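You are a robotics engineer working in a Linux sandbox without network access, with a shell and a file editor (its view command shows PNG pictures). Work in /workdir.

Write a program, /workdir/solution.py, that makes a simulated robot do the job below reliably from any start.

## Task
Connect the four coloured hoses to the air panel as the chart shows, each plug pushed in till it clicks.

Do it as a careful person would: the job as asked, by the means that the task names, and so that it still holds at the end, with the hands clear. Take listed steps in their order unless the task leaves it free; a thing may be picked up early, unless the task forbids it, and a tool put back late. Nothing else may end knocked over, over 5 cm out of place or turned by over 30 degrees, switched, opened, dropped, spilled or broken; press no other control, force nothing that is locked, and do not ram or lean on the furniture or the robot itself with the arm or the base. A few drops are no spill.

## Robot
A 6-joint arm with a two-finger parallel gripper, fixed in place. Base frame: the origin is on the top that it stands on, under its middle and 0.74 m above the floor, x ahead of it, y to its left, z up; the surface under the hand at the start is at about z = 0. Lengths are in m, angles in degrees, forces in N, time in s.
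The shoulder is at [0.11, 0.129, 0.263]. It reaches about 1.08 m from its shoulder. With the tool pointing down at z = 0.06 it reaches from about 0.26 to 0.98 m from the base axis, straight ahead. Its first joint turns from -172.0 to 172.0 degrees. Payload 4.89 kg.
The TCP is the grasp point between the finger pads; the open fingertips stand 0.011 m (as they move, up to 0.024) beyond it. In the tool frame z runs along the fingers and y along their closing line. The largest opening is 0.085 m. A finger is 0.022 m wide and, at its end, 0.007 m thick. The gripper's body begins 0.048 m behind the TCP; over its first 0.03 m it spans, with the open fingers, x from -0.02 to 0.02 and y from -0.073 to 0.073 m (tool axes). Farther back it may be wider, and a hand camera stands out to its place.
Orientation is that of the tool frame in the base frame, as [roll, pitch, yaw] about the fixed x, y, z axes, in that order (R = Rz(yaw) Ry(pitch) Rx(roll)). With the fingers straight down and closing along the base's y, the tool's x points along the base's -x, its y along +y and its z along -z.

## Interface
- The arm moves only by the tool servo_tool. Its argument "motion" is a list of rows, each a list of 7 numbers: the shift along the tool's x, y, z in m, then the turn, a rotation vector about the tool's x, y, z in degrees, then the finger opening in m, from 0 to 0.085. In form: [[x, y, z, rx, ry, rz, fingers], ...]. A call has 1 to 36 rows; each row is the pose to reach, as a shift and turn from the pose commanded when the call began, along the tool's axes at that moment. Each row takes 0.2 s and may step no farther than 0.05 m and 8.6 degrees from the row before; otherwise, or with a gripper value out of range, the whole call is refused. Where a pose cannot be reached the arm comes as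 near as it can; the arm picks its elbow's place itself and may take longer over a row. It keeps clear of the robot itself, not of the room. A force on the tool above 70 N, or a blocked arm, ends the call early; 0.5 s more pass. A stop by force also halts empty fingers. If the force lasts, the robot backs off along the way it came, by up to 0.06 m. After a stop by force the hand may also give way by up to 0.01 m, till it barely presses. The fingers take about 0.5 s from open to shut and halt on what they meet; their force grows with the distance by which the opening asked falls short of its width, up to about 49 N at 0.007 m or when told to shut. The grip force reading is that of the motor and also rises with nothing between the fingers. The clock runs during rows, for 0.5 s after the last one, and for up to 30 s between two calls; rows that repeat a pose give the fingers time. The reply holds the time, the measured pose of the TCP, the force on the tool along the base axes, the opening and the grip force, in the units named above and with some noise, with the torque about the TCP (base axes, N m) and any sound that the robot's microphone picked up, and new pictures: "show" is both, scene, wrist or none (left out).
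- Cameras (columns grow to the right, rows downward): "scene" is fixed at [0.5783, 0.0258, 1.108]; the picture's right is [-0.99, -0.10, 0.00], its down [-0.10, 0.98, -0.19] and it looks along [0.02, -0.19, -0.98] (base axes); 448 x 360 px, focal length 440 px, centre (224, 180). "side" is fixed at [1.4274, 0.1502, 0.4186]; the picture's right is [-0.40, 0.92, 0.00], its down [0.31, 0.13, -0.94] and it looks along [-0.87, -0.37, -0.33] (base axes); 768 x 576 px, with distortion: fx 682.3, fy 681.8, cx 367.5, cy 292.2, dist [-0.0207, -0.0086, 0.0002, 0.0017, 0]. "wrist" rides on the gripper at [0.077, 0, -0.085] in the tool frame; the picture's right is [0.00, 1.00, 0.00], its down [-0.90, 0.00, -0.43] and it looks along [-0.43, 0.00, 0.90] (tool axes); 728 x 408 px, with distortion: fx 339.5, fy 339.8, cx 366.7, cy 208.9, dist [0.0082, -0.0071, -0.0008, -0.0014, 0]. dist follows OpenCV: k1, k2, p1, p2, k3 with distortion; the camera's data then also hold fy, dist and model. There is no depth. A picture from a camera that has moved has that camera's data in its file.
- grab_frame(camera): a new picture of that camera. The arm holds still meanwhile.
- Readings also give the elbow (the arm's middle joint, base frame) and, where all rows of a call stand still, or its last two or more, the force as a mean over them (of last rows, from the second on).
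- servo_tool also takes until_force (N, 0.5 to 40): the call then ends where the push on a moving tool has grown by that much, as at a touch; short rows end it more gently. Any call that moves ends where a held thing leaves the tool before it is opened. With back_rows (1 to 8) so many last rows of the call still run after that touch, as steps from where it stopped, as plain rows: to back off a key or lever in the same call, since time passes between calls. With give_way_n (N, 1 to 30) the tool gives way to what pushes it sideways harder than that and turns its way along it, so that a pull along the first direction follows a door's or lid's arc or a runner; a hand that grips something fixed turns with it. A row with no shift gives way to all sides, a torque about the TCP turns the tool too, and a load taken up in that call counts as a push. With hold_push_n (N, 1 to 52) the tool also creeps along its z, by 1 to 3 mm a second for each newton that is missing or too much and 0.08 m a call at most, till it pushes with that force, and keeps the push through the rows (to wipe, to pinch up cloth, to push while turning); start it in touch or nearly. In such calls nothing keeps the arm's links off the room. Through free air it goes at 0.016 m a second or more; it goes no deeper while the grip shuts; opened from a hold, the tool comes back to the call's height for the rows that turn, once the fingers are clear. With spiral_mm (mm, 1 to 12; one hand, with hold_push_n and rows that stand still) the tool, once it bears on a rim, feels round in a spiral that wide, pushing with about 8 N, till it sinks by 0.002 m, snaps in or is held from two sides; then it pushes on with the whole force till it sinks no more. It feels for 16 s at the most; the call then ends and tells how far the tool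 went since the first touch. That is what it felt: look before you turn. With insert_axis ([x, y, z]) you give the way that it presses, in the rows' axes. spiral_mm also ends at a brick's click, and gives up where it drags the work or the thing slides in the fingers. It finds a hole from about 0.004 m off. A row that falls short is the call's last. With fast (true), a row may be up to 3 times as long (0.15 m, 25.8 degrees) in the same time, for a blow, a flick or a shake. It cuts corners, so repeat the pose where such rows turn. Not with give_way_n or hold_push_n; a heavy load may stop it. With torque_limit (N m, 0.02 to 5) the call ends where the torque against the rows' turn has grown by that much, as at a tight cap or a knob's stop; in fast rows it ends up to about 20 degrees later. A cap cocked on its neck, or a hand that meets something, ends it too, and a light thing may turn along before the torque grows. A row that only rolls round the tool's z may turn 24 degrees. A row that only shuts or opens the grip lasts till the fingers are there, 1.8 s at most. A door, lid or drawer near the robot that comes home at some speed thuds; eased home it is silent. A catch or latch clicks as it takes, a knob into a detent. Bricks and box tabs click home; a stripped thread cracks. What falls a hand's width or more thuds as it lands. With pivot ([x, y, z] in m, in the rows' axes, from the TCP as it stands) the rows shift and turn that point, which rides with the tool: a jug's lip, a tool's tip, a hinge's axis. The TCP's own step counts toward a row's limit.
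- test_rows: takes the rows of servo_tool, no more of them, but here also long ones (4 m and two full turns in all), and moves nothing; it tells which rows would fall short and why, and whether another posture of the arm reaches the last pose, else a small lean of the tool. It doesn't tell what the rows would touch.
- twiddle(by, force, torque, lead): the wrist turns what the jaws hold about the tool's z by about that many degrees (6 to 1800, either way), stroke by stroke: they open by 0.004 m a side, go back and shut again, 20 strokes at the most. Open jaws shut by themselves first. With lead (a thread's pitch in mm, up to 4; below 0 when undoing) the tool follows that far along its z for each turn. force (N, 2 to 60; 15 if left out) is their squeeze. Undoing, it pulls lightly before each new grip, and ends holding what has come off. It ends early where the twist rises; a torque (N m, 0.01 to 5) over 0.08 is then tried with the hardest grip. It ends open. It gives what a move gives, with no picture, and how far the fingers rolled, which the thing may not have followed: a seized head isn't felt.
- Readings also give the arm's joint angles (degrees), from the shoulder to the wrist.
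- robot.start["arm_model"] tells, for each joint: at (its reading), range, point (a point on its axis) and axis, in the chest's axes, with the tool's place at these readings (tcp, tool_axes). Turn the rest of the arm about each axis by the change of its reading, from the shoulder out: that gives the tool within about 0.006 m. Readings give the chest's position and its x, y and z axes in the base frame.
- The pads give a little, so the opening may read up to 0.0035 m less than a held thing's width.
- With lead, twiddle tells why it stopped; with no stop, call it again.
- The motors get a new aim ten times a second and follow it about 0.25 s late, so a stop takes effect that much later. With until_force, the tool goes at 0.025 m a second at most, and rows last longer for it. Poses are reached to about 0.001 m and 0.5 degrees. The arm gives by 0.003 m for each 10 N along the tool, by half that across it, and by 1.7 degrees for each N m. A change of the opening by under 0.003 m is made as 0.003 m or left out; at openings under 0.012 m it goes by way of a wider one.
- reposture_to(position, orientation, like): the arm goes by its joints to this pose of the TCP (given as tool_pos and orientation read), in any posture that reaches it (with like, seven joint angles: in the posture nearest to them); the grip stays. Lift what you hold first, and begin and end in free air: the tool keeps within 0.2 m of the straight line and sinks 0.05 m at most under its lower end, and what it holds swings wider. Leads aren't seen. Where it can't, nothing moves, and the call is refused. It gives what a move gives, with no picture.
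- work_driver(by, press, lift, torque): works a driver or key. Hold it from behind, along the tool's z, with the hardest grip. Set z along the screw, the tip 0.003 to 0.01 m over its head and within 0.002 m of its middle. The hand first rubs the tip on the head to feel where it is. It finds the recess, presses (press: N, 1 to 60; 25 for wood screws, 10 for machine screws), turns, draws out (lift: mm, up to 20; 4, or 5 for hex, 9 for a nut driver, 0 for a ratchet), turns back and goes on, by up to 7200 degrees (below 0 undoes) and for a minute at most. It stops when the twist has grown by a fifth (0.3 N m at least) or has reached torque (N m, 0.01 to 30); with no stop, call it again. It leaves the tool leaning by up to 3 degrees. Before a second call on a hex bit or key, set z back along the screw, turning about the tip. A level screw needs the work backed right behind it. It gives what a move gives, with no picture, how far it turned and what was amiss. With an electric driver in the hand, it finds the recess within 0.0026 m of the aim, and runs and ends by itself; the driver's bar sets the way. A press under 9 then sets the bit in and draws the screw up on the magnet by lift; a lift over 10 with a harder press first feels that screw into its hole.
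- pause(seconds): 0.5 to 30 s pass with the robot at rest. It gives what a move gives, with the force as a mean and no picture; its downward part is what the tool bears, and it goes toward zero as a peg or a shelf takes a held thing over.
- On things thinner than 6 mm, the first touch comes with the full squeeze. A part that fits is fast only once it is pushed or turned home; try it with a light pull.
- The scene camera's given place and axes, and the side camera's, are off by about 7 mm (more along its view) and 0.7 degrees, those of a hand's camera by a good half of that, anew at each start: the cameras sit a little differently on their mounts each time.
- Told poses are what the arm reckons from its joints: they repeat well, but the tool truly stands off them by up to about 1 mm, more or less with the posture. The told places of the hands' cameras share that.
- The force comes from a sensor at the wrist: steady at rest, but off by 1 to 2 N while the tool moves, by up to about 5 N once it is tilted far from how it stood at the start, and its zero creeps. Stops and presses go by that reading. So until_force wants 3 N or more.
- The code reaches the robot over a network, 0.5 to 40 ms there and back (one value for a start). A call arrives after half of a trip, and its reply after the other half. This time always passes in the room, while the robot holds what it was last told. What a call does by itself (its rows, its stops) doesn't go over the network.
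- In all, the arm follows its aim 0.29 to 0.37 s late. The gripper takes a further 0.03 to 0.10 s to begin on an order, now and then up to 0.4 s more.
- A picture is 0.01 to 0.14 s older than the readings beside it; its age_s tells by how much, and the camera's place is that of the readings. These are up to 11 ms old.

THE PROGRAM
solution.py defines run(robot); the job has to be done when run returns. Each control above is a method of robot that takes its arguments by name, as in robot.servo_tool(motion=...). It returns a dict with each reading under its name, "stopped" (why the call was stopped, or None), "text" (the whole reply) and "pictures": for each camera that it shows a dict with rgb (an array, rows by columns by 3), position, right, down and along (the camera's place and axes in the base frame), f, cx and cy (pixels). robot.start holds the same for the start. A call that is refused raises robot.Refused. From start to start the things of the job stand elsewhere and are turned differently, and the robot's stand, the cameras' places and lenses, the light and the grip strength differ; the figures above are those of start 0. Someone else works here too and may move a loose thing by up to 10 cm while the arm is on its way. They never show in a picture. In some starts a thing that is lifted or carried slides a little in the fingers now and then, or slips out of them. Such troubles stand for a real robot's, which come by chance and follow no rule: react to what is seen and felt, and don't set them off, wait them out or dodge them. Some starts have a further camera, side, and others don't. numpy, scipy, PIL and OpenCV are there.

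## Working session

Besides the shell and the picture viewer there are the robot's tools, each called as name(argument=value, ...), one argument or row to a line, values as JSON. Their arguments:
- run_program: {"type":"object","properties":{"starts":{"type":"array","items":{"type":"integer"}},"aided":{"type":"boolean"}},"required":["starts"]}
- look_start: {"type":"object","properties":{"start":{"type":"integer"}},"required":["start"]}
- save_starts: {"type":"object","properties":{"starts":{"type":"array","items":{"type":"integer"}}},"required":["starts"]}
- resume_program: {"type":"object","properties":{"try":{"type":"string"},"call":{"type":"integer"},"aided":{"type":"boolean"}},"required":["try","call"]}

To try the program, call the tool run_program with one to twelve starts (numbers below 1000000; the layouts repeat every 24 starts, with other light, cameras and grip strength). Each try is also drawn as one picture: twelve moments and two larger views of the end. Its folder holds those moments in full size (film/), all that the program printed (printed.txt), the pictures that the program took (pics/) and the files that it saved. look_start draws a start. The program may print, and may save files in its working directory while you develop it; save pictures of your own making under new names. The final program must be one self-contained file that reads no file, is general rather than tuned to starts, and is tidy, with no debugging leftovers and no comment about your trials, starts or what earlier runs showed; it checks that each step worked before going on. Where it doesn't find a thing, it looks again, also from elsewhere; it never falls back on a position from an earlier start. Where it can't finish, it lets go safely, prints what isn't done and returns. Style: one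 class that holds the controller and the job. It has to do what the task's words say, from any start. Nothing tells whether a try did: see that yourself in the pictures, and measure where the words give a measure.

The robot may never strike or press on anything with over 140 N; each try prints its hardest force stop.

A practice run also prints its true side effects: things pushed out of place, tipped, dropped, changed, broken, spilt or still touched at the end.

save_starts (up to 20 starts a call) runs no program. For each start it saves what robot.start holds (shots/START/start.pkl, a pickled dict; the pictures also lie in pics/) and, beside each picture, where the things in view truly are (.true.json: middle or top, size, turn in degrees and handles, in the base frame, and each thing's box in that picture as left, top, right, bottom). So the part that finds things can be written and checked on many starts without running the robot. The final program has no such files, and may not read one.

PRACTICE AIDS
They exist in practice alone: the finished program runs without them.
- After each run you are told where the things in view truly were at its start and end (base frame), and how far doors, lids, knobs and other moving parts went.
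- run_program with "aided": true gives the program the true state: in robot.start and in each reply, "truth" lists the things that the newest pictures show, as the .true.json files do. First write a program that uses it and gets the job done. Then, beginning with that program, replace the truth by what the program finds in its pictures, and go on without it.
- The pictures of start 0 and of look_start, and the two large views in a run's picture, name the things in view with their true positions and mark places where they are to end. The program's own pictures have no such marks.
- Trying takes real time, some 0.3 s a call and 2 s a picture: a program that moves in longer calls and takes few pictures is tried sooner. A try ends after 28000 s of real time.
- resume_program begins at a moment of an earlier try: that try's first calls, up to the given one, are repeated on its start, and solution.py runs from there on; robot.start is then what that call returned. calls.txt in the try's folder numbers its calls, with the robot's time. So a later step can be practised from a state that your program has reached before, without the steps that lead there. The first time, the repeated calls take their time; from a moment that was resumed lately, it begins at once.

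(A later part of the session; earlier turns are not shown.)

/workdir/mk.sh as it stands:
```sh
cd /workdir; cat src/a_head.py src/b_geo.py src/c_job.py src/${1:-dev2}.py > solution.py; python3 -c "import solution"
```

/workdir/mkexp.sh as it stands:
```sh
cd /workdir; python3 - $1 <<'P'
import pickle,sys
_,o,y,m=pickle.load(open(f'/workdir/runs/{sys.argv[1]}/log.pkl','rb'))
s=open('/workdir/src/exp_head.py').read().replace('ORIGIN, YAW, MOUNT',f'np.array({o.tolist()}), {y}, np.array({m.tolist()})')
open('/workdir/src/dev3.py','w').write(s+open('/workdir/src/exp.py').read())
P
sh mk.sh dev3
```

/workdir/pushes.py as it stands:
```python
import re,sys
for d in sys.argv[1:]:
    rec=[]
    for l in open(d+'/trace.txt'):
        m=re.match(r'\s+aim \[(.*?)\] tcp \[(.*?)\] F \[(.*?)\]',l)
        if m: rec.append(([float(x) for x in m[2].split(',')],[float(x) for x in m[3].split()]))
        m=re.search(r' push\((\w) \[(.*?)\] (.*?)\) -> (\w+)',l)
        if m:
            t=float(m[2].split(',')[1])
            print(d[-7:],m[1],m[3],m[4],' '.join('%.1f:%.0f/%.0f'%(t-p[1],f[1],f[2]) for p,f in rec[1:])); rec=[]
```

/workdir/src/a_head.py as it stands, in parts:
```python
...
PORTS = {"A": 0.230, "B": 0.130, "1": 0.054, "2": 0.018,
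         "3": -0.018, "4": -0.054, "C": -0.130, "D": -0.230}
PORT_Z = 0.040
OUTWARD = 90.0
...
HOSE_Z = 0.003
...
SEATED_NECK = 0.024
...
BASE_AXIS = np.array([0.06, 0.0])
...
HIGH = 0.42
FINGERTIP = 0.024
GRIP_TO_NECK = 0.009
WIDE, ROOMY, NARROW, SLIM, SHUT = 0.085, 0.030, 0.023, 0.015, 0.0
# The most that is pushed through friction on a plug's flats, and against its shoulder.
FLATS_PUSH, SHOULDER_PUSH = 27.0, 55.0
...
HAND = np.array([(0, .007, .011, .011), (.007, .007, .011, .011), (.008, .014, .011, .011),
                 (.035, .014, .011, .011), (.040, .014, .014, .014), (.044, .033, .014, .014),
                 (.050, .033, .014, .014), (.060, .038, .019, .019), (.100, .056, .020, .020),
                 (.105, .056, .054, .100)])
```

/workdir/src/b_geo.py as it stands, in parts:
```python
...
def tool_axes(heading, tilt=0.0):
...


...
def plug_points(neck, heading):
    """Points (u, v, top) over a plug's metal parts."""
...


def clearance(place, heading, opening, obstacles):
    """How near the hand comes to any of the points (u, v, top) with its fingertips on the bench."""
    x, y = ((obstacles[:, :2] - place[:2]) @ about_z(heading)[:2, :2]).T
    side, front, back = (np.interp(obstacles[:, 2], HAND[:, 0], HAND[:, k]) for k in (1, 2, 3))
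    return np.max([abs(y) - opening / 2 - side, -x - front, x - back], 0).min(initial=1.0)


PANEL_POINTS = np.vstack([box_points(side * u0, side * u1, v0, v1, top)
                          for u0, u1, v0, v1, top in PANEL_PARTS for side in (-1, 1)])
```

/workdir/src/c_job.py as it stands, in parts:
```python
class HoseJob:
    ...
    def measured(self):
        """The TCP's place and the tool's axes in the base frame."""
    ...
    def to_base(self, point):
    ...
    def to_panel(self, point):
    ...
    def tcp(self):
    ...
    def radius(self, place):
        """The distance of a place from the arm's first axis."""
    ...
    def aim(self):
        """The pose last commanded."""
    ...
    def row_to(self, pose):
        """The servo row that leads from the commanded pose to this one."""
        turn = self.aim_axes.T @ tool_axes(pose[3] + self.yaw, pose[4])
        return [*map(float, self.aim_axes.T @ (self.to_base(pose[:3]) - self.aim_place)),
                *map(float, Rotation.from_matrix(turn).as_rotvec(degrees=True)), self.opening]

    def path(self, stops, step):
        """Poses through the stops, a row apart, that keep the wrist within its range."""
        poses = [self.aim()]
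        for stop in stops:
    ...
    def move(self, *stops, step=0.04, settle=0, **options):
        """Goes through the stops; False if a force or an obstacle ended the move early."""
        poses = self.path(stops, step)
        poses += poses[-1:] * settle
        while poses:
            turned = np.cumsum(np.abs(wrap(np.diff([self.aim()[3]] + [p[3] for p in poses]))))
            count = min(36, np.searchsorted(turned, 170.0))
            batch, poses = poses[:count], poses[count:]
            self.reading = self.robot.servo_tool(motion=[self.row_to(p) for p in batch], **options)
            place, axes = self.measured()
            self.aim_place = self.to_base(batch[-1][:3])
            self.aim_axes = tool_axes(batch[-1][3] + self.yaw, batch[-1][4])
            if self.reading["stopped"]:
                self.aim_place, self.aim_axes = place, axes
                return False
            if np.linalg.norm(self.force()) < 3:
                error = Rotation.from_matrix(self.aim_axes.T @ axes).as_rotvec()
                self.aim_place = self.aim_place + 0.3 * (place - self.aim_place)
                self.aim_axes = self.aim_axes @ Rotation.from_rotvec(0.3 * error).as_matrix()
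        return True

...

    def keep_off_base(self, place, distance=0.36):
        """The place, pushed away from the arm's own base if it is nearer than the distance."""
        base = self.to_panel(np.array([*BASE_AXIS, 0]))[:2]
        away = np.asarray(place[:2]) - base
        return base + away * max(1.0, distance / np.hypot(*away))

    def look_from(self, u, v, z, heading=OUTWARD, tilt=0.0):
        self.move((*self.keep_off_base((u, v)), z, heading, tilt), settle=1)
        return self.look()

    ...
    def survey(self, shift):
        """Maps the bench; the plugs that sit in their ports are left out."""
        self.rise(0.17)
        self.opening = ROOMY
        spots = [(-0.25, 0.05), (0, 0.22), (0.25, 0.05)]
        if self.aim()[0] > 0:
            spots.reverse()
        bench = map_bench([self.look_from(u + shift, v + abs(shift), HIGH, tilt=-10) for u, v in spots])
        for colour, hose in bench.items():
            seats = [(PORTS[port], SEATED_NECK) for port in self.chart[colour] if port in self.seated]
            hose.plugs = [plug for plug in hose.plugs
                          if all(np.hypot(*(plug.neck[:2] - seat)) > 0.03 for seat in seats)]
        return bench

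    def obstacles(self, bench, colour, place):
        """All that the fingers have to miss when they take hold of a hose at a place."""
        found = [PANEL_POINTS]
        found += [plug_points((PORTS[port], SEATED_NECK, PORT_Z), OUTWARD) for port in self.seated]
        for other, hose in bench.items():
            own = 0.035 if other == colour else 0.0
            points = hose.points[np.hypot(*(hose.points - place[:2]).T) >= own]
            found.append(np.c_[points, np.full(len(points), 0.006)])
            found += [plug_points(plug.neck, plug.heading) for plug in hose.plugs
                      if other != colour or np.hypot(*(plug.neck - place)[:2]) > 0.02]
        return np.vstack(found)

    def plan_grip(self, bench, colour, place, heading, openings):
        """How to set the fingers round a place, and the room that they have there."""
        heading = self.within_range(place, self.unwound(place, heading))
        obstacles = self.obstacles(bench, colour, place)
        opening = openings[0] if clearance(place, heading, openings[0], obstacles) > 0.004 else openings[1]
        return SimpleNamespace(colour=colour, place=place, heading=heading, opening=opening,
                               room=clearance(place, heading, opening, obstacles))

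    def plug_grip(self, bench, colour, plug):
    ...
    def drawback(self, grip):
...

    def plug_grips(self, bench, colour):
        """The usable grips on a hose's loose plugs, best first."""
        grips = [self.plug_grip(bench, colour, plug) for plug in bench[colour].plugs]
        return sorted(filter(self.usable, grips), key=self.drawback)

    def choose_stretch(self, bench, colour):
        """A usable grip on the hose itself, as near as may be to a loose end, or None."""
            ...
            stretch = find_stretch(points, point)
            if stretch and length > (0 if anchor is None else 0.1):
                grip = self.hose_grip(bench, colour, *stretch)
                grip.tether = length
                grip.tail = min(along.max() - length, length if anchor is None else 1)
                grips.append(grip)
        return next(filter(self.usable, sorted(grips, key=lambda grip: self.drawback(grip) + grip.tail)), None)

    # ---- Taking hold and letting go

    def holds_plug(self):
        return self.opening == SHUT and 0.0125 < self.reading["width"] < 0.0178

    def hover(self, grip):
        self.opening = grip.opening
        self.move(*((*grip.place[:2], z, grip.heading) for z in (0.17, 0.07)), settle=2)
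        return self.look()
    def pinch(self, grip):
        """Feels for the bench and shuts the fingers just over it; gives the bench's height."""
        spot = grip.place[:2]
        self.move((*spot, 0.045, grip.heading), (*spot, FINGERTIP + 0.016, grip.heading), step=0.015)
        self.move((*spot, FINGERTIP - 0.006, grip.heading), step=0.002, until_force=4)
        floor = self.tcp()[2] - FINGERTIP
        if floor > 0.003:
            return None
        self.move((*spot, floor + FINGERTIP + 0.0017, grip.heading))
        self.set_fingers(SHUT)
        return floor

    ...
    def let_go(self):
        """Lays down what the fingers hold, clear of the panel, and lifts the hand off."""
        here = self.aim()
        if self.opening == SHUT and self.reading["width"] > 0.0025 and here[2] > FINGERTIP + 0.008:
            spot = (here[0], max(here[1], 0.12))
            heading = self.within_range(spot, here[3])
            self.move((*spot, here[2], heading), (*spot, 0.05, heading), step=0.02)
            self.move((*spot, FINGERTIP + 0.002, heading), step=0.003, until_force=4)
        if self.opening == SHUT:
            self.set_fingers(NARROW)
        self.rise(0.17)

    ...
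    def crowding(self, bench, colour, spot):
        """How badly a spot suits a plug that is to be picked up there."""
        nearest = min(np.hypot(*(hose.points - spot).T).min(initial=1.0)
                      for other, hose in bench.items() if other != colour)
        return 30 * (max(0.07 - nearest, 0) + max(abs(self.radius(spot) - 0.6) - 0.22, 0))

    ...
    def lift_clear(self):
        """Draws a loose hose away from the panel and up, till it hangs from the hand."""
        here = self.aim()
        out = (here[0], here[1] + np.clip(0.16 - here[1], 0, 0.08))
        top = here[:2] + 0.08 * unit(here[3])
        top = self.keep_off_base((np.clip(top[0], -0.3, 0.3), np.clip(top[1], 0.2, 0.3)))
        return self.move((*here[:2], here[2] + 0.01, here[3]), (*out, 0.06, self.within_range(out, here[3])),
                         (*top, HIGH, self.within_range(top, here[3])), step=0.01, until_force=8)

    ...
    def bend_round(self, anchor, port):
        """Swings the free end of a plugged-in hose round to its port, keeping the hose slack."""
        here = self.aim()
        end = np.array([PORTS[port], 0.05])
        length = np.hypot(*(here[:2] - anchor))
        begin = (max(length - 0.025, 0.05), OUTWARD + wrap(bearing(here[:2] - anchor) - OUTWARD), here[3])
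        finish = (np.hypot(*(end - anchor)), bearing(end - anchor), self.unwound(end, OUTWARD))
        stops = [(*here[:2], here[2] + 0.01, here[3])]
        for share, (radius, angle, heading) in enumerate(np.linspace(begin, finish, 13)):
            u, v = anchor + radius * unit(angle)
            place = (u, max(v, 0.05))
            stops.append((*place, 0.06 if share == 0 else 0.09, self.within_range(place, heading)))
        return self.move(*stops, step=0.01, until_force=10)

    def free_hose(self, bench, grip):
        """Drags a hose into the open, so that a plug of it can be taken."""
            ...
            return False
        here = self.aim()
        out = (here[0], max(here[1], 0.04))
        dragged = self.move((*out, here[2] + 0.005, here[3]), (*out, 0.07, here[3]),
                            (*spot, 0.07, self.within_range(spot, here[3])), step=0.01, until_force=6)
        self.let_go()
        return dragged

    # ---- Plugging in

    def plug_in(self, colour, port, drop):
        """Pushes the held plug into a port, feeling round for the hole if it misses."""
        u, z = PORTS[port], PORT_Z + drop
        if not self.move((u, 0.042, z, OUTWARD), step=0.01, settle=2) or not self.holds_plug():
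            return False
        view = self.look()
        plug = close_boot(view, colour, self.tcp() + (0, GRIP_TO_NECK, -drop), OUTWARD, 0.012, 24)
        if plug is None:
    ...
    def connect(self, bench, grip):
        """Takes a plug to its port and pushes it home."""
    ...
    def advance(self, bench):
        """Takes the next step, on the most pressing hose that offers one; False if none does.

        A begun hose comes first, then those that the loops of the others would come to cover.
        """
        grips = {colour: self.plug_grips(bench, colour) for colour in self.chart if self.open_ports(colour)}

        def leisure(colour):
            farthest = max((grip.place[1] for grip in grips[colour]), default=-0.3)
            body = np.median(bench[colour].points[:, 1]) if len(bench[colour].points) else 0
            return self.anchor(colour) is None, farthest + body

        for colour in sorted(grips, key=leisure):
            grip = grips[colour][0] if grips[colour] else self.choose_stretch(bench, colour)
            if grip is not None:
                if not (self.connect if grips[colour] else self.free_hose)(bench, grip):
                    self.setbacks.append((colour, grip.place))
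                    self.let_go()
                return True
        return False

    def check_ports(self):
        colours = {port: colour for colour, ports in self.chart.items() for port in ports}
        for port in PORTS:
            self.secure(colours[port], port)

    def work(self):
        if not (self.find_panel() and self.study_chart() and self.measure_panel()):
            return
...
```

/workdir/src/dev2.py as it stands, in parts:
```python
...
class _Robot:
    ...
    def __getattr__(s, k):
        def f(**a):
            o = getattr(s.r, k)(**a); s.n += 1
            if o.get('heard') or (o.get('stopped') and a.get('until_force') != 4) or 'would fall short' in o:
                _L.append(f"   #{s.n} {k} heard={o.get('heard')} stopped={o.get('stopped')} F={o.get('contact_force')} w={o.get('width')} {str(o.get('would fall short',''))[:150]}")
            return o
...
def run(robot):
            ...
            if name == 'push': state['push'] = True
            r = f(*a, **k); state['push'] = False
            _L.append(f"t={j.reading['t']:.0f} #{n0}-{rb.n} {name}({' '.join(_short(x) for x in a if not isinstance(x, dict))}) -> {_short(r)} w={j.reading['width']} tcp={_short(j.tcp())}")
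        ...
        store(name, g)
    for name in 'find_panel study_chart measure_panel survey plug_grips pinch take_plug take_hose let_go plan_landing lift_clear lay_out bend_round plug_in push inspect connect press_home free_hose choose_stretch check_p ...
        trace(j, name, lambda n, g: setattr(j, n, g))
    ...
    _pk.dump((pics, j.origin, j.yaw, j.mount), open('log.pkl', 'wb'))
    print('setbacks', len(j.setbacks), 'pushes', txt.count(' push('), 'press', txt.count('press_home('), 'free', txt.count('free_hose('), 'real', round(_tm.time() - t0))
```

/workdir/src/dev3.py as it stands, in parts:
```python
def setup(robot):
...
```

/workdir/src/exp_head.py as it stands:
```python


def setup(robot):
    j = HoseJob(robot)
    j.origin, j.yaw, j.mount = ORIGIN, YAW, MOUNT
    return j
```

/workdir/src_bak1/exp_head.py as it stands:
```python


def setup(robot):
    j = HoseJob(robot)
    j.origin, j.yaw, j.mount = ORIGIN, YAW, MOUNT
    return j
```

View /workdir/v/a.png

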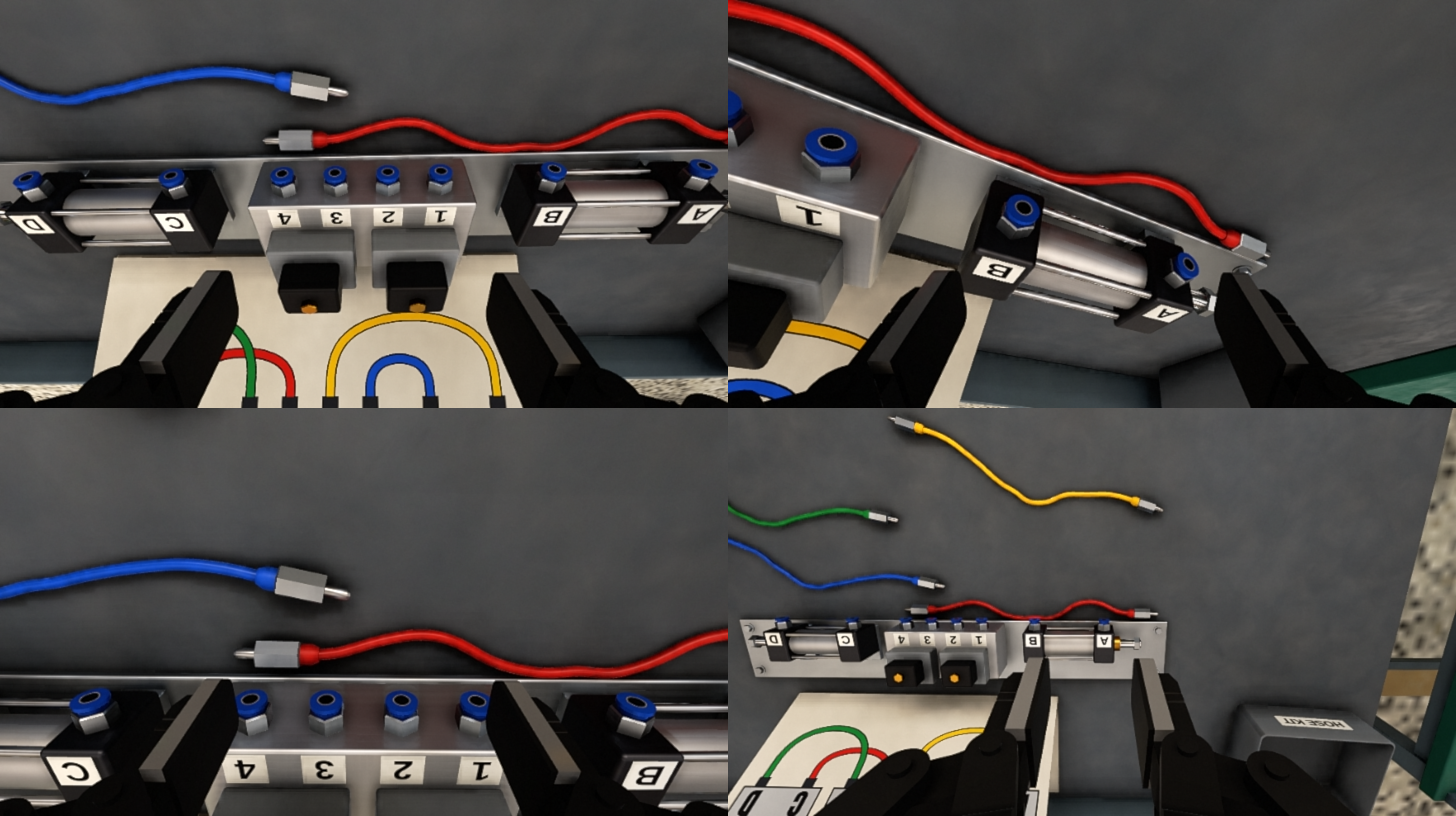

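```bash
cd /workdir; cat > src/exp.py <<'E'
def run(robot):
    j = setup(robot)
    j.move((0.1, 0.1, 0.42, 90, -10), settle=2)
    for h in (330, 320, 280):
        poses = j.path([(0.145, 0.188, 0.17, h), (0.145, 0.188, 0.024, h)], 0.05)[::-4][::-1]
        rows = np.array([j.row_to(p) for p in poses])
        print(h, 'plain', str(robot.test_rows(motion=rows.tolist()).get('would fall short'))[:80])
        for row, p in zip(rows, poses):
            if abs(p[3] - j.aim()[3]) > 180: row[3:6] *= 1 - 360 / np.linalg.norm(row[3:6])
        print(h, 'unwrapped', str(robot.test_rows(motion=rows.tolist()).get('would fall short'))[:80], rows[-2:, 3:6].round())
    j.move((0.45, -0.1, 0.42, 90, -10), settle=2)
    print({k: v for k, v in j.reading.items() if k not in ('text', 'pictures', 'joint angles', 'elbow', 'chest axes', 'chest position')})
    j.aim_place, j.aim_axes = j.measured(); print(j.tcp())
    j.move(j.aim(), settle=2); print(j.tcp())
E
sh mkexp.sh 013_start10
```

```text
(no output)
```

resume_program(
  try="013_start10",
  call=24,
)

```text
start 10: the program ran to its end; ended at 33 s after 9 calls; force stops 0; side effects: none; picture: runs/014_start10/film.png
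truly, at the start (base frame, m): blue air hose middle [0.437, -0.161, 0.004]; blue hose plug middle [0.587, -0.081, 0.007], turned 8.0 degrees; blue hose plug middle [0.273, -0.208, 0.007], turned 35.0 degrees; yellow air hose middle [0.792, -0.127, 0.004]; yellow hose plug middle [0.951, -0.067, 0.007], turned 2.0 degrees; yellow hose plug middle [0.623, -0.152, 0.007], turned 32.0 degrees; red air hose middle [0.855, -0.225, 0.007]; red hose plug middle [1.016, -0.278, 0.007], turned -52.0 degrees; red hose plug middle [0.699, -0.157, 0.007], turned -20.0 degrees; green air hose middle [0.49, -0.045, 0.004]; green hose plug middle [0.661, -0.049, 0.007], turned -20.0 degrees; green hose plug middle [0.324, -0.007, 0.007], turned -3.0 degrees
truly, at the end (base frame, m): blue air hose middle [0.437, -0.161, 0.004]; blue hose plug middle [0.587, -0.081, 0.007], turned 8.0 degrees; blue hose plug middle [0.273, -0.208, 0.007], turned 35.0 degrees; yellow air hose middle [0.792, -0.127, 0.004]; yellow hose plug middle [0.951, -0.067, 0.007], turned 2.0 degrees; yellow hose plug middle [0.623, -0.152, 0.007], turned 32.0 degrees; red air hose middle [0.855, -0.225, 0.007]; red hose plug middle [1.016, -0.278, 0.007], turned -52.0 degrees; red hose plug middle [0.699, -0.157, 0.007], turned -20.0 degrees; green air hose middle [0.49, -0.045, 0.004]; green hose plug middle [0.661, -0.049, 0.007], turned -20.0 degrees; green hose plug middle [0.324, -0.007, 0.007], turned -3.0 degrees
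330 plain row 7, 8, 9 (row 7: joint 6 at its end (1 is at the shoulder); short by 0.006 m 
330 unwrapped None [[  21.   10. -231.]
 [  21.   12. -238.]]
320 plain row 7, 8, 9 (row 7: joint 6 at its end (1 is at the shoulder); short by 0.008 m 
320 unwrapped None [[  20.    8. -221.]
 [  20.   10. -229.]]
280 plain row 7, 8 (row 7: joint 6 at its end (1 is at the shoulder); short by 0.01 m and 
280 unwrapped None [[  17.    1. -182.]
 [  17.    2. -189.]]
{'stopped': None, 't': 32.2, 'tool_pos': [0.8478, -0.1945, 0.4186], 'orientation': [179.7, -10.2, 90.1], 'contact_force': [0.6, -1.2, 0.5], 'moment': [0.19, 0.09, 0.03], 'width': 0.0851, 'grasp_force': 0.1, 'out of reach, approached as far as the arm can': 'row 5 (row 5: joint 3 at its end (1 is at the shoulder); short by 0.013 m and 0.0 degrees)', "joints allow a turn about the tool's z of": [110.0, -230.0]}
[0.24783781 0.01511095 0.41818651]
[0.24673782 0.01521101 0.41828651]
```

```bash
cd /workdir; python3 - <<'P'
h=open('src/a_head.py').read()
h=h.replace("FINGERTIP = 0.024\n","FINGERTIP = 0.024\nFINGER_WIDTH = 0.022\nRAKE_TILT = 25.0\n")
open('src/a_head.py','w').write(h)

g=open('src/b_geo.py').read()
a=g.index('def clearance('); b=g.index('PANEL_POINTS =')
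g=g[:a]+'''def clearance(place, heading, opening, obstacles, tilt=0.0):
    """How near the hand comes to any of the points (u, v, top) with its fingertips on the bench."""
    tips = (*place[:2], FINGER_WIDTH / 2 * np.sin(np.radians(tilt)))
    x, y, z = ((obstacles - tips) @ tool_axes(heading, tilt)).T
    side, front, back = (np.interp(-z, HAND[:, 0], HAND[:, k]) for k in (1, 2, 3))
    return np.max([abs(y) - opening / 2 - side, -x - front, x - back, z], 0).min(initial=1.0)


'''+g[b:]
open('src/b_geo.py','w').write(g)

c=open('src/c_job.py').read()
def rep(a,b,n=1):
    global c
    assert c.count(a)>=1,a
    c=c.replace(a,b)
rep('''        """The servo row that leads from the commanded pose to this one."""
        turn = self.aim_axes.T @ tool_axes(pose[3] + self.yaw, pose[4])
        return [*map(float, self.aim_axes.T @ (self.to_base(pose[:3]) - self.aim_place)),
                *map(float, Rotation.from_matrix(turn).as_rotvec(degrees=True)), self.opening]
''','''        """The servo row that leads from the commanded pose to this one."""
        shift = self.aim_axes.T @ (self.to_base(pose[:3]) - self.aim_place)
        axes = self.aim_axes.T @ tool_axes(pose[3] + self.yaw, pose[4])
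        turn = Rotation.from_matrix(axes).as_rotvec(degrees=True)
        if abs(turn[2] + pose[3] - self.aim()[3]) > 180:
            turn *= 1 - 360 / np.linalg.norm(turn)
        return [*map(float, shift), *map(float, turn), self.opening]
''')
rep('''False if a force or an obstacle ended the move early''','''False if a force, a slip or the arm's reach ended the move early''')
rep('''            if self.reading["stopped"]:
''','''            if (self.reading["stopped"] or any(key.startswith("out of reach") for key in self.reading)
                    or np.linalg.norm(place - self.aim_place) > 0.025):
''')
a=c.index('    def keep_off_base('); b=c.index('    def look_from(')
c=c[:a]+'''    def in_reach(self, place):
        """The place, shifted ahead or back if it is too near to the robot's body or too far out."""
        x, y, _ = self.to_base([*place[:2], 0])
        nearest, farthest = (BASE_AXIS[0] + np.sqrt(max(r ** 2 - y ** 2, 0)) for r in (0.36, 0.79))
        return self.to_panel(np.array([np.clip(x, nearest, farthest), y, 0]))[:2]

'''+c[b:]
rep('self.keep_off_base(','self.in_reach(')
rep('''        out = (here[0], here[1] + np.clip(0.16 - here[1], 0, 0.08))''','''        out = self.in_reach((here[0], here[1] + np.clip(0.16 - here[1], 0, 0.08)))''')
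rep('''            place = (u, max(v, 0.05))''','''            place = self.in_reach((u, max(v, 0.05))) if 0 < share < 12 else (u, max(v, 0.05))''')
rep('''            spot = (here[0], max(here[1], 0.12))''','''            spot = self.in_reach((here[0], max(here[1], 0.12)))''')
rep('''        self.move((*spot, 0.045, grip.heading), (*spot, FINGERTIP + 0.016, grip.heading), step=0.015)
''','''        if not self.move((*spot, 0.055, grip.heading), (*spot, FINGERTIP + 0.016, grip.heading), step=0.015):
            return None
''')
rep('''        nearest = min(np.hypot(*(hose.points - spot).T).min(initial=1.0)
                      for other, hose in bench.items() if other != colour)
        return 30 * (max(0.07 - nearest, 0) + max(abs(self.radius(spot) - 0.6) - 0.22, 0))''','''        others = np.vstack([hose.outline[:, :2] for other, hose in bench.items() if other != colour])
        nearest = np.hypot(*(others - spot).T).min(initial=1.0)
        return 30 * (max(0.07 - nearest, 0) + max(abs(self.radius(spot) - 0.6) - 0.21, 0))''')
rep('''                          if all(np.hypot(*(plug.neck[:2] - seat)) > 0.03 for seat in seats)]
''','''                          if all(np.hypot(*(plug.neck[:2] - seat)) > 0.03 for seat in seats)]
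            hose.outline = np.vstack([np.c_[hose.points, np.full(len(hose.points), 2 * HOSE_Z)]]
                                     + [plug_points(plug.neck, plug.heading) for plug in hose.plugs])
''')
a=c.index('    def obstacles('); b=c.index('    def plan_grip(')
c=c[:a]+'''    def obstacles(self, bench, colour, place):
        """All that the fingers have to miss when they go for a hose at a place."""
        own = bench[colour].outline
        return np.vstack([PANEL_POINTS, own[np.hypot(*(own[:, :2] - place[:2]).T) > 0.038]]
                         + [hose.outline for other, hose in bench.items() if other != colour]
                         + [plug_points((PORTS[port], SEATED_NECK, PORT_Z), OUTWARD) for port in self.seated])

'''+c[b:]
rep('''    def plug_grips(self, bench, colour):
        """The usable grips on a hose's loose plugs, best first."""
        grips = [self.plug_grip(bench, colour, plug) for plug in bench[colour].plugs]
        return sorted(filter(self.usable, grips), key=self.drawback)
''','''    def plug_grips(self, bench, colour):
        """The usable grips on a hose's loose plugs."""
        return list(filter(self.usable, (self.plug_grip(bench, colour, plug) for plug in bench[colour].plugs)))
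''')
rep('''    # ---- Taking hold''','''    def choose_gap(self, bench, colour):
        """Where shut fingers can get behind a hose that lies along the panel, or None."""
        gaps = []
        for u, v in bench[colour].points[::2]:
            if -0.012 < v < 0.06:
                place = np.array([u, max(v - 0.008, -0.008) - FINGER_WIDTH / 2, 0])
                tops = self.obstacles(bench, colour, place)
                columns = np.vstack([tops * (1, 1, share) for share in (0.2, 0.45, 0.7, 1)])
                gaps.append(SimpleNamespace(colour=colour, place=place, heading=OUTWARD, out=v,
                                            room=clearance(place, OUTWARD, SHUT, columns, RAKE_TILT)))
        return next(filter(self.usable, sorted(gaps, key=lambda gap: self.drawback(gap) - 10 * gap.out)), None)

    # ---- Taking hold''')
rep('''    # ---- Plugging in
''','''    def rake(self, gap):
        """Sets the shut fingers down behind a hose, leaning away from the panel, and draws it out."""
        axes = tool_axes(OUTWARD, RAKE_TILT)
        down = gap.place + (0, FINGER_WIDTH / 2, 0) - axes @ (FINGER_WIDTH / 2, 0, FINGERTIP)

        def pose(back):
            return *(down - back * axes[:, 2]), OUTWARD, RAKE_TILT

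        self.opening = SHUT
        if self.move(pose(0.15), pose(0.07), settle=2):
            self.move(pose(0.012), step=0.005, until_force=4) and self.move(pose(-0.005), step=0.002, until_force=4)
            self.move(self.aim() + (0, 0.08, 0.0005, 0, 0), step=0.005, until_force=8)
        self.let_go()
        return False

    # ---- Plugging in
''')
a=c.index('        for colour in sorted(grips, key=leisure):'); b=c.index('    def check_ports(')
c=c[:a]+'''        for colour in sorted(grips, key=leisure):
            if grip := min(grips[colour], key=self.drawback, default=None):
                done = self.connect(bench, grip)
            elif grip := self.choose_stretch(bench, colour):
                done = self.free_hose(bench, grip)
            elif grip := self.choose_gap(bench, colour):
                done = self.rake(grip)
            else:
                continue
            if not done:
                self.setbacks.append((colour, grip.place))
                self.let_go()
            return True
        return False

'''+c[b:]
open('src/c_job.py','w').write(c)
d=open('src/dev2.py').read()
d=d.replace("choose_stretch check_ports","choose_stretch choose_gap rake check_ports")
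d=d.replace("or 'would fall short' in o:","or any(q.startswith('out of reach') for q in o):")
d=d.replace("{str(o.get('would fall short',''))[:150]}","{[str(o[q])[:110] for q in o if q.startswith('out of reach')]}")
d=d.replace("'free', txt.count('free_hose('),","'free', txt.count('free_hose('), 'rake', txt.count(' rake('), 'short', txt.count('short by'),")
open('src/dev2.py','w').write(d)
P
sh mk.sh dev2; python3 --version
```

```text
Python 3.13.15
```

run_program(
  starts=[3,20,6,8,17,1],
)

```text
start 3: the program ran to its end; ended at 824 s after 547 calls; force stops 0; side effects: none; picture: runs/015_start3/film.png
truly, at the start (base frame, m): blue air hose middle [0.366, -0.29, 0.004]; blue hose plug middle [0.537, -0.284, 0.007], turned -18.0 degrees; blue hose plug middle [0.198, -0.261, 0.007], turned 9.0 degrees; yellow air hose middle [0.658, -0.042, 0.004]; yellow hose plug middle [0.829, -0.032, 0.007], turned -12.0 degrees; yellow hose plug middle [0.49, -0.016, 0.007], turned -6.0 degrees; red air hose middle [0.809, -0.283, 0.004]; red hose plug middle [0.979, -0.306, 0.007], turned 12.0 degrees; red hose plug middle [0.64, -0.305, 0.007], turned -20.0 degrees; green air hose middle [0.46, -0.093, 0.005]; green hose plug middle [0.613, -0.02, 0.008], turned -161.0 degrees; green hose plug middle [0.294, -0.129, 0.007], turned 14.0 degrees; hose chart middle [0.568, -0.542, 0.133], turned 177.0 degrees
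truly, at the end (base frame, m): blue air hose middle [0.667, -0.22, 0.025]; blue hose plug middle [0.68, -0.299, 0.04], turned -19.0 degrees; blue hose plug middle [0.604, -0.299, 0.04], turned 20.0 degrees; yellow air hose middle [0.673, -0.221, 0.026]; yellow hose plug middle [0.78, -0.299, 0.04], turned -127.0 degrees; yellow hose plug middle [0.568, -0.299, 0.04], turned 26.0 degrees; red air hose middle [0.488, -0.211, 0.024]; red hose plug middle [0.42, -0.299, 0.04], turned -96.0 degrees; red hose plug middle [0.532, -0.299, 0.041], turned -78.0 degrees; green air hose middle [0.408, -0.212, 0.025]; green hose plug middle [0.32, -0.295, 0.041], turned 83.0 degrees; green hose plug middle [0.496, -0.299, 0.04], turned 131.0 degrees; hose chart middle [0.568, -0.542, 0.133], turned 177.0 degrees
Not done: no plug has clicked home in port D
setbacks 0 pushes 17 press 9 free 2 rake 0 short 1 real 809

start 20: the program ran to its end; ended at 792 s after 503 calls; force stops 0; side effects: none; picture: runs/015_start20/film.png
truly, at the start (base frame, m): blue air hose middle [0.4, -0.296, 0.004]; blue hose plug middle [0.569, -0.315, 0.007], turned -29.0 degrees; blue hose plug middle [0.238, -0.242, 0.007], turned 3.0 degrees; yellow air hose middle [0.722, -0.169, 0.004]; yellow hose plug middle [0.89, -0.201, 0.007], turned -27.0 degrees; yellow hose plug middle [0.566, -0.102, 0.007], turned -3.0 degrees; red air hose middle [0.721, -0.355, 0.004]; red hose plug middle [0.89, -0.359, 0.007], turned -23.0 degrees; red hose plug middle [0.551, -0.355, 0.007], turned 20.0 degrees; green air hose middle [0.344, -0.205, 0.004]; green hose plug middle [0.514, -0.22, 0.007], turned -24.0 degrees; green hose plug middle [0.181, -0.155, 0.007], turned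 -7.0 degrees; hose chart middle [0.545, -0.596, 0.133], turned 179.0 degrees
truly, at the end (base frame, m): blue air hose middle [0.692, -0.256, 0.022]; blue hose plug middle [0.654, -0.349, 0.04], turned 134.0 degrees; blue hose plug middle [0.73, -0.349, 0.04], turned 33.0 degrees; yellow air hose middle [0.724, -0.275, 0.022]; yellow hose plug middle [0.83, -0.349, 0.04], turned 118.0 degrees; yellow hose plug middle [0.618, -0.349, 0.04], turned 174.0 degrees; red air hose middle [0.525, -0.258, 0.022]; red hose plug middle [0.47, -0.349, 0.04], turned 64.0 degrees; red hose plug middle [0.582, -0.348, 0.04], turned 1.0 degrees; green air hose middle [0.459, -0.263, 0.025]; green hose plug middle [0.37, -0.349, 0.04], turned 0.0 degrees; green hose plug middle [0.546, -0.349, 0.041], turned -122.0 degrees; hose chart middle [0.545, -0.596, 0.133], turned 179.0 degrees
All four hoses are connected.
setbacks 3 pushes 13 press 3 free 4 rake 1 short 0 real 800

start 6: the program ran to its end; ended at 725 s after 473 calls; force stops 0; side effects: none; picture: runs/015_start6/film.png
truly, at the start (base frame, m): blue air hose middle [0.325, -0.365, 0.004]; blue hose plug middle [0.495, -0.355, 0.007], turned 18.0 degrees; blue hose plug middle [0.161, -0.412, 0.007], turned 2.0 degrees; yellow air hose middle [0.815, -0.19, 0.004]; yellow hose plug middle [0.984, -0.166, 0.007], turned -7.0 degrees; yellow hose plug middle [0.645, -0.179, 0.007], turned 17.0 degrees; red air hose middle [0.874, -0.32, 0.004]; red hose plug middle [1.044, -0.322, 0.007], turned -18.0 degrees; red hose plug middle [0.708, -0.283, 0.007], turned 6.0 degrees; green air hose middle [0.455, -0.224, 0.004]; green hose plug middle [0.619, -0.271, 0.007], turned -35.0 degrees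; green hose plug middle [0.304, -0.145, 0.007], turned -18.0 degrees
truly, at the end (base frame, m): blue air hose middle [0.698, -0.262, 0.021]; blue hose plug middle [0.73, -0.349, 0.04], turned 31.0 degrees; blue hose plug middle [0.654, -0.349, 0.04], turned 62.0 degrees; yellow air hose middle [0.724, -0.272, 0.031]; yellow hose plug middle [0.83, -0.349, 0.041], turned 105.0 degrees; yellow hose plug middle [0.618, -0.349, 0.04], turned 12.0 degrees; red air hose middle [0.523, -0.259, 0.024]; red hose plug middle [0.582, -0.349, 0.041], turned 69.0 degrees; red hose plug middle [0.47, -0.349, 0.04], turned 23.0 degrees; green air hose middle [0.458, -0.268, 0.022]; green hose plug middle [0.546, -0.349, 0.04], turned 65.0 degrees; green hose plug middle [0.37, -0.349, 0.04], turned 1.0 degrees; hose chart middle [0.573, -0.606, 0.133], turned -180.0 degrees
All four hoses are connected.
setbacks 1 pushes 14 press 6 free 1 rake 0 short 0 real 735

start 8: the program ran to its end; ended at 638 s after 385 calls; force stops 0; side effects: none; picture: runs/015_start8/film.png
truly, at the start (base frame, m): blue air hose middle [0.746, -0.376, 0.004]; blue hose plug middle [0.608, -0.277, 0.007], turned 124.0 degrees; blue hose plug middle [0.861, -0.502, 0.007], turned 152.0 degrees; yellow air hose middle [0.321, 0.021, 0.004]; yellow hose plug middle [0.242, 0.174, 0.007], turned 112.0 degrees; yellow hose plug middle [0.378, -0.141, 0.007], turned 98.0 degrees; red air hose middle [0.395, -0.008, 0.006]; red hose plug middle [0.264, 0.098, 0.007], turned -46.0 degrees; red hose plug middle [0.5, -0.14, 0.007], turned 105.0 degrees; green air hose middle [0.677, -0.403, 0.004]; green hose plug middle [0.55, -0.29, 0.007], turned 120.0 degrees; green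 hose plug middle [0.779, -0.54, 0.007], turned 137.0 degrees; hose kit box middle [0.386, 0.385, 0.045], turned -49.0 degrees
truly, at the end (base frame, m): blue air hose middle [0.469, -0.177, 0.021]; blue hose plug middle [0.562, -0.139, 0.04], turned -22.0 degrees; blue hose plug middle [0.509, -0.085, 0.04], turned -121.0 degrees; yellow air hose middle [0.456, -0.147, 0.029]; yellow hose plug middle [0.588, -0.164, 0.04], turned -50.0 degrees; yellow hose plug middle [0.437, -0.015, 0.04], turned -148.0 degrees; red air hose middle [0.588, -0.295, 0.021]; red hose plug middle [0.692, -0.269, 0.04], turned -159.0 degrees; red hose plug middle [0.614, -0.19, 0.04], turned -149.0 degrees; green air hose middle [0.64, -0.339, 0.028]; green hose plug middle [0.763, -0.34, 0.041], turned -112.0 degrees; green hose plug middle [0.639, -0.215, 0.04], turned 177.0 degrees; hose chart middle [0.829, -0.092, 0.133], turned -44.0 degrees
All four hoses are connected.
setbacks 1 pushes 10 press 2 free 0 rake 0 short 1 real 624

start 17: the program ran to its end; ended at 968 s after 656 calls; force stops 0; side effects: none; picture: runs/015_start17/film.png
truly, at the start (base frame, m): blue air hose middle [0.354, -0.21, 0.004]; blue hose plug middle [0.525, -0.21, 0.007], turned -20.0 degrees; blue hose plug middle [0.188, -0.175, 0.007], turned 35.0 degrees; yellow air hose middle [0.855, -0.106, 0.004]; yellow hose plug middle [1.018, -0.057, 0.007], turned 1.0 degrees; yellow hose plug middle [0.685, -0.12, 0.007], turned 25.0 degrees; red air hose middle [0.721, -0.246, 0.004]; red hose plug middle [0.89, -0.216, 0.007], turned -7.0 degrees; red hose plug middle [0.55, -0.248, 0.007], turned 12.0 degrees; green air hose middle [0.423, -0.179, 0.005]; green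 hose plug middle [0.579, -0.112, 0.007], turned -4.0 degrees; green hose plug middle [0.256, -0.211, 0.008], turned -162.0 degrees; hose chart middle [0.529, -0.48, 0.133], turned 180.0 degrees
truly, at the end (base frame, m): blue air hose middle [0.643, -0.155, 0.024]; blue hose plug middle [0.604, -0.249, 0.04], turned 164.0 degrees; blue hose plug middle [0.68, -0.249, 0.04], turned -105.0 degrees; yellow air hose middle [0.674, -0.174, 0.022]; yellow hose plug middle [0.78, -0.249, 0.04], turned 4.0 degrees; yellow hose plug middle [0.568, -0.245, 0.041], turned -38.0 degrees; red air hose middle [0.478, -0.157, 0.024]; red hose plug middle [0.42, -0.249, 0.041], turned 4.0 degrees; red hose plug middle [0.532, -0.249, 0.04], turned 174.0 degrees; green air hose middle [0.408, -0.163, 0.024]; green hose plug middle [0.32, -0.249, 0.04], turned 1.0 degrees; green hose plug middle [0.496, -0.249, 0.04], turned 162.0 degrees; hose chart middle [0.529, -0.48, 0.133], turned 180.0 degrees
Not done: no plug has clicked home in port 2
setbacks 3 pushes 22 press 12 free 4 rake 0 short 0 real 958

start 1: the program ran to its end; ended at 651 s after 418 calls; force stops 0; side effects: none; picture: runs/015_start1/film.png
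truly, at the start (base frame, m): blue air hose middle [0.347, -0.338, 0.004]; blue hose plug middle [0.505, -0.275, 0.007], turned 2.0 degrees; blue hose plug middle [0.179, -0.366, 0.007], turned 29.0 degrees; yellow air hose middle [0.767, -0.193, 0.004]; yellow hose plug middle [0.936, -0.169, 0.007], turned -7.0 degrees; yellow hose plug middle [0.597, -0.181, 0.007], turned 16.0 degrees; red air hose middle [0.785, -0.354, 0.004]; red hose plug middle [0.953, -0.376, 0.007], turned -33.0 degrees; red hose plug middle [0.618, -0.324, 0.007], turned 18.0 degrees; green air hose middle [0.364, -0.269, 0.004]; green hose plug middle [0.517, -0.194, 0.007], turned 7.0 degrees; green hose plug middle [0.199, -0.311, 0.007], turned 24.0 degrees
truly, at the end (base frame, m): blue air hose middle [0.644, -0.256, 0.021]; blue hose plug middle [0.604, -0.349, 0.04], turned -43.0 degrees; blue hose plug middle [0.68, -0.349, 0.04], turned 147.0 degrees; yellow air hose middle [0.674, -0.272, 0.031]; yellow hose plug middle [0.78, -0.349, 0.04], turned -109.0 degrees; yellow hose plug middle [0.568, -0.349, 0.04], turned 65.0 degrees; red air hose middle [0.469, -0.258, 0.027]; red hose plug middle [0.532, -0.349, 0.041], turned -90.0 degrees; red hose plug middle [0.42, -0.349, 0.04], turned -29.0 degrees; green air hose middle [0.408, -0.264, 0.021]; green hose plug middle [0.32, -0.349, 0.04], turned -50.0 degrees; green hose plug middle [0.496, -0.349, 0.04], turned -130.0 degrees; hose chart middle [0.562, -0.584, 0.133], turned -178.0 degrees
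All four hoses are connected.
setbacks 0 pushes 11 press 3 free 1 rake 0 short 0 real 647
```

```bash
cd /workdir; python3 pushes.py runs/015_start3 runs/015_start17 | cut -c1-230; grep -E 'inspect\(green D|press_home\(D' runs/015_start3/trace.txt | cut -c1-90;  grep -E 'inspect\(yellow 2|press_home\(2' runs/015_start17/trace.txt | cut -c1-90
```

```text
_start3 1 27.0 True 2.7:4/0 3.2:8/-1 4.0:11/-0 6.6:9/-2 6.8:12/-3 7.3:16/-3 7.9:22/-0 8.6:26/-0 9.1:30/-2
_start3 1 55.0 True -0.2:12/2 -0.1:18/2 -0.2:22/2 0.1:29/2 1.2:30/0 1.5:35/1 5.5:28/-3
_start3 B 27.0 True 1.8:5/0 2.8:8/-1 3.3:10/-1 6.0:10/0 6.7:14/1 7.1:18/1 7.5:23/2 8.3:25/2 8.6:32/2
_start3 B 55.0 True 0.1:11/3 0.1:16/3 0.0:20/2 0.2:26/2 0.4:31/0 4.2:25/-3
_start3 C 27.0 True 2.7:5/0 3.4:10/1 3.6:11/0 6.8:10/-1 7.5:15/1 7.5:19/2 8.1:23/2 9.3:28/3
_start3 C 55.0 True 0.2:10/2 0.2:16/2 0.1:22/1 0.2:27/0 0.3:32/-0 2.0:33/-2 2.2:39/0 5.6:33/-4
_start3 3 27.0 True 2.6:4/0 3.7:8/1 4.2:11/1 6.7:9/-1 7.2:13/-0 7.9:20/3 8.4:23/2 9.2:25/2 9.3:30/3
_start3 3 55.0 True -0.1:12/-1 0.0:17/0 0.0:23/1 0.1:30/-0 1.2:30/-0 1.4:36/-1 4.4:30/-4
_start3 D 27.0 True 3.5:1/-0 4.2:6/0 4.6:10/2 7.1:9/3 8.6:11/5 8.8:17/7 9.2:20/8 10.4:24/7 10.5:29/7
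_start3 D 55.0 True 0.3:11/0 0.3:15/1 0.3:22/0 0.4:28/1 0.9:30/-1 1.3:34/0 1.3:39/-2 1.6:44/-0 1.7:48/-2 2.2:54/-1
_start3 D 55.0 True -0.8:11/-2 -0.7:18/-2 -0.7:22/-4 -0.7:28/-9 0.2:28/-11 0.2:35/-11 0.4:38/-13 0.7:45/-14 1.0:48/-16 1.2:54/-18 1.2:57/-20
_start3 4 27.0 True 2.5:4/-0 3.5:6/-1 5.6:5/-1 6.6:8/-0 7.0:11/0 7.9:18/2 8.8:21/2 11.0:17/-0 12.9:19/-1
_start3 2 27.0 True 2.3:3/-0 2.9:7/-1 4.3:11/-0 6.5:10/-2 7.2:14/0 7.3:18/1 8.0:23/2 8.5:27/4
_start3 2 55.0 True 0.0:11/2 0.0:14/3 0.0:22/2 0.1:26/1 0.2:29/1 1.1:33/1 5.1:28/-4
_start3 A 27.0 True 2.6:2/0 4.1:6/1 5.8:6/-2 6.7:8/-1 7.3:12/0 7.8:15/1 8.5:19/0 11.0:18/0 12.9:17/-1
_start3 D 55.0 True -0.3:14/1 -0.2:16/-1 -0.2:21/-6 -0.2:27/-7 -0.1:32/-9 0.2:37/-10 0.3:40/-12 0.5:45/-14 0.6:49/-16 0.7:56/-17 0.8:60/-19
_start3 D 55.0 True -0.3:10/-1 -0.2:15/-5 -0.2:21/-5 -0.2:26/-7 -0.2:30/-12 -0.1:35/-13 0.1:38/-15 0.4:42/-17 0.5:48/-19 0.6:55/-20
start17 C 27.0 True 2.4:4/-2 2.6:9/-4 2.7:14/-5 4.7:14/-8 5.6:17/-8 8.3:15/-6 9.1:21/1 9.2:28/5
start17 C 55.0 True -1.6:17/1 -1.5:21/0 -1.5:27/-2 -1.3:30/-3 -0.8:36/-6 -0.6:41/-5 -0.4:46/-6 -0.3:53/-9 -0.3:57/-8 -0.3:63/-9
start17 C 55.0 True -1.2:14/1 -1.1:19/2 -1.1:25/1 -1.1:29/-1 -0.7:36/-2 -0.4:39/-4 -0.3:47/-3 -0.2:50/-6 0.0:56/-7 0.0:60/-7
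start17 3 27.0 False 2.3:5/-2 2.3:9/-3 2.3:13/-5 2.6:20/-6
start17 3 27.0 False 1.1:6/2 1.2:14/1
start17 3 27.0 True 3.1:2/0 4.2:7/-1 4.9:11/2 7.4:10/2 7.8:13/2 8.2:18/2 9.0:24/4 9.4:27/3
start17 3 55.0 True 0.0:11/2 0.6:18/3 0.6:20/-1 0.7:28/-1 1.4:31/-1 4.3:26/-2
start17 2 27.0 True 2.4:6/-2 3.4:8/-4 3.9:11/-6 4.7:14/-9 7.5:12/-12 7.8:15/-12 8.5:20/-14 8.9:25/-13 9.9:27/-11 10.9:32/-7
start17 2 55.0 True -0.4:13/-1 -0.3:19/-2 -0.4:21/-4 -0.3:28/-6 -0.2:33/-8 0.1:39/-10 0.3:42/-11 0.4:50/-10 0.4:54/-12 0.4:60/-13
start17 2 55.0 True -0.3:14/-3 -0.2:18/-2 -0.2:24/-4 -0.1:28/-9 0.0:33/-10 0.0:40/-9 0.0:44/-11 0.3:49/-12 0.3:53/-14 0.4:58/-16
start17 A 27.0 True 2.7:3/0 3.6:7/-1 4.4:10/-1 4.8:13/-2 7.3:12/-4 7.7:15/-4 8.4:18/-5 8.8:22/-6 9.4:25/-7 9.5:29/-8
start17 A 55.0 True 0.1:9/-1 0.2:15/-1 0.2:20/-1 0.2:25/-0 0.2:28/0 1.4:32/1 1.6:37/1 5.3:32/-1
start17 D 27.0 True 2.6:3/-1 3.6:7/-1 4.0:8/-6 4.4:13/-8 7.0:11/-8 7.3:17/-8 8.2:20/-7 8.8:24/-5 9.5:26/-7 10.2:32/-5
start17 D 55.0 True -0.1:10/-0 0.0:18/-1 0.1:20/-4 0.0:27/-3 0.5:30/-4 0.8:36/-6 1.0:39/-7 2.5:44/-7 2.7:46/-9 4.3:49/-8
start17 4 27.0 True 2.7:4/1 3.8:9/1 5.5:10/-1 6.7:11/-0 6.9:15/1 7.9:20/1 8.0:24/2 9.6:24/1 12.4:21/-2
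start17 1 27.0 True 3.1:4/1 3.5:8/-0 4.2:12/-1 7.2:9/-2 7.3:14/-3 7.9:18/-2 8.0:23/-4 9.4:25/-3 9.4:29/-3
start17 1 55.0 True 0.0:12/2 -0.1:18/2 0.0:24/2 0.2:30/2 0.9:31/-0 1.4:36/0 3.8:34/-1 5.6:33/-3
start17 B 27.0 True 2.5:4/1 3.4:9/1 4.1:12/0 4.6:15/1 7.0:13/-0 7.6:18/0 7.8:22/-0 8.1:26/-1 8.9:29/-1
start17 B 55.0 True -0.4:14/3 -0.4:20/2 -0.4:23/1 -0.5:29/2 -0.4:32/0 1.5:34/0 5.0:29/-2
start17 2 55.0 True 0.1:12/-1 0.1:16/0 0.1:22/-2 0.1:28/-3 0.3:34/-3 0.5:39/-5 0.6:43/-7 0.7:50/-6 0.8:53/-5 0.9:58/-7
start17 2 55.0 True -0.3:14/0 -0.3:20/1 -0.2:23/-0 -0.2:29/-3 -0.1:32/-4 0.1:40/-2 0.2:42/-6 0.4:48/-7 0.5:55/-8 0.5:59/-8
start17 C 55.0 True 1.5:7/3 1.9:10/3 2.4:14/4 3.2:19/3 3.6:24/2 3.8:26/-1 4.8:29/0 4.9:34/-0 8.5:29/-4
t=510 #325-327 inspect(green D) -> 4.8 w=0.0232 tcp=[-230.0, 20.0, 110.1]
t=532 #327-344 press_home(D 4.8) -> None w=0.0229 tcp=[-229.9, 38.5, 110.3]
t=533 #344-346 inspect(green D) -> 3.6 w=0.0229 tcp=[-230.1, 19.6, 110.1]
t=555 #346-364 press_home(D 3.6) -> None w=0.0229 tcp=[-229.8, 19.8, 121.4]
t=556 #364-366 inspect(green D) -> 3.2 w=0.0229 tcp=[-229.9, 7.2, 118.9]
t=776 #504-506 inspect(green D) -> 3.2 w=0.0232 tcp=[-230.1, 20.1, 110.2]
t=798 #506-524 press_home(D 3.2) -> None w=0.0229 tcp=[-229.4, 15.6, 110.4]
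t=799 #524-526 inspect(green D) -> 3.2 w=0.0229 tcp=[-229.6, 19.8, 110.7]
t=820 #526-543 press_home(D 3.2) -> None w=0.0229 tcp=[-229.7, 38.5, 110.5]
t=822 #543-545 inspect(green D) -> 3.2 w=0.0229 tcp=[-230.4, 20.2, 110.1]
t=436 #275-278 inspect(yellow 2) -> 2.5 w=0.0231 tcp=[18.3, 19.3, 109.8]
t=457 #278-295 press_home(2 2.5) -> None w=0.0229 tcp=[17.8, 38.0, 110.6]
t=458 #295-297 inspect(yellow 2) -> 2.6 w=0.0229 tcp=[17.7, 20.4, 109.4]
t=479 #297-314 press_home(2 2.6) -> None w=0.0229 tcp=[17.9, 38.4, 109.8]
t=481 #314-317 inspect(yellow 2) -> 2.6 w=0.0229 tcp=[17.7, 20.1, 110.1]
t=891 #585-588 inspect(yellow 2) -> 2.9 w=0.0231 tcp=[17.8, 20.5, 110.0]
t=913 #588-605 press_home(2 2.9) -> None w=0.0229 tcp=[17.4, 38.5, 110.1]
t=914 #605-607 inspect(yellow 2) -> 2.6 w=0.0229 tcp=[17.6, 20.3, 110.2]
t=935 #607-624 press_home(2 2.6) -> None w=0.0229 tcp=[18.0, 38.5, 110.1]
t=936 #624-626 inspect(yellow 2) -> 2.6 w=0.0229 tcp=[17.9, 20.2, 109.9]
```

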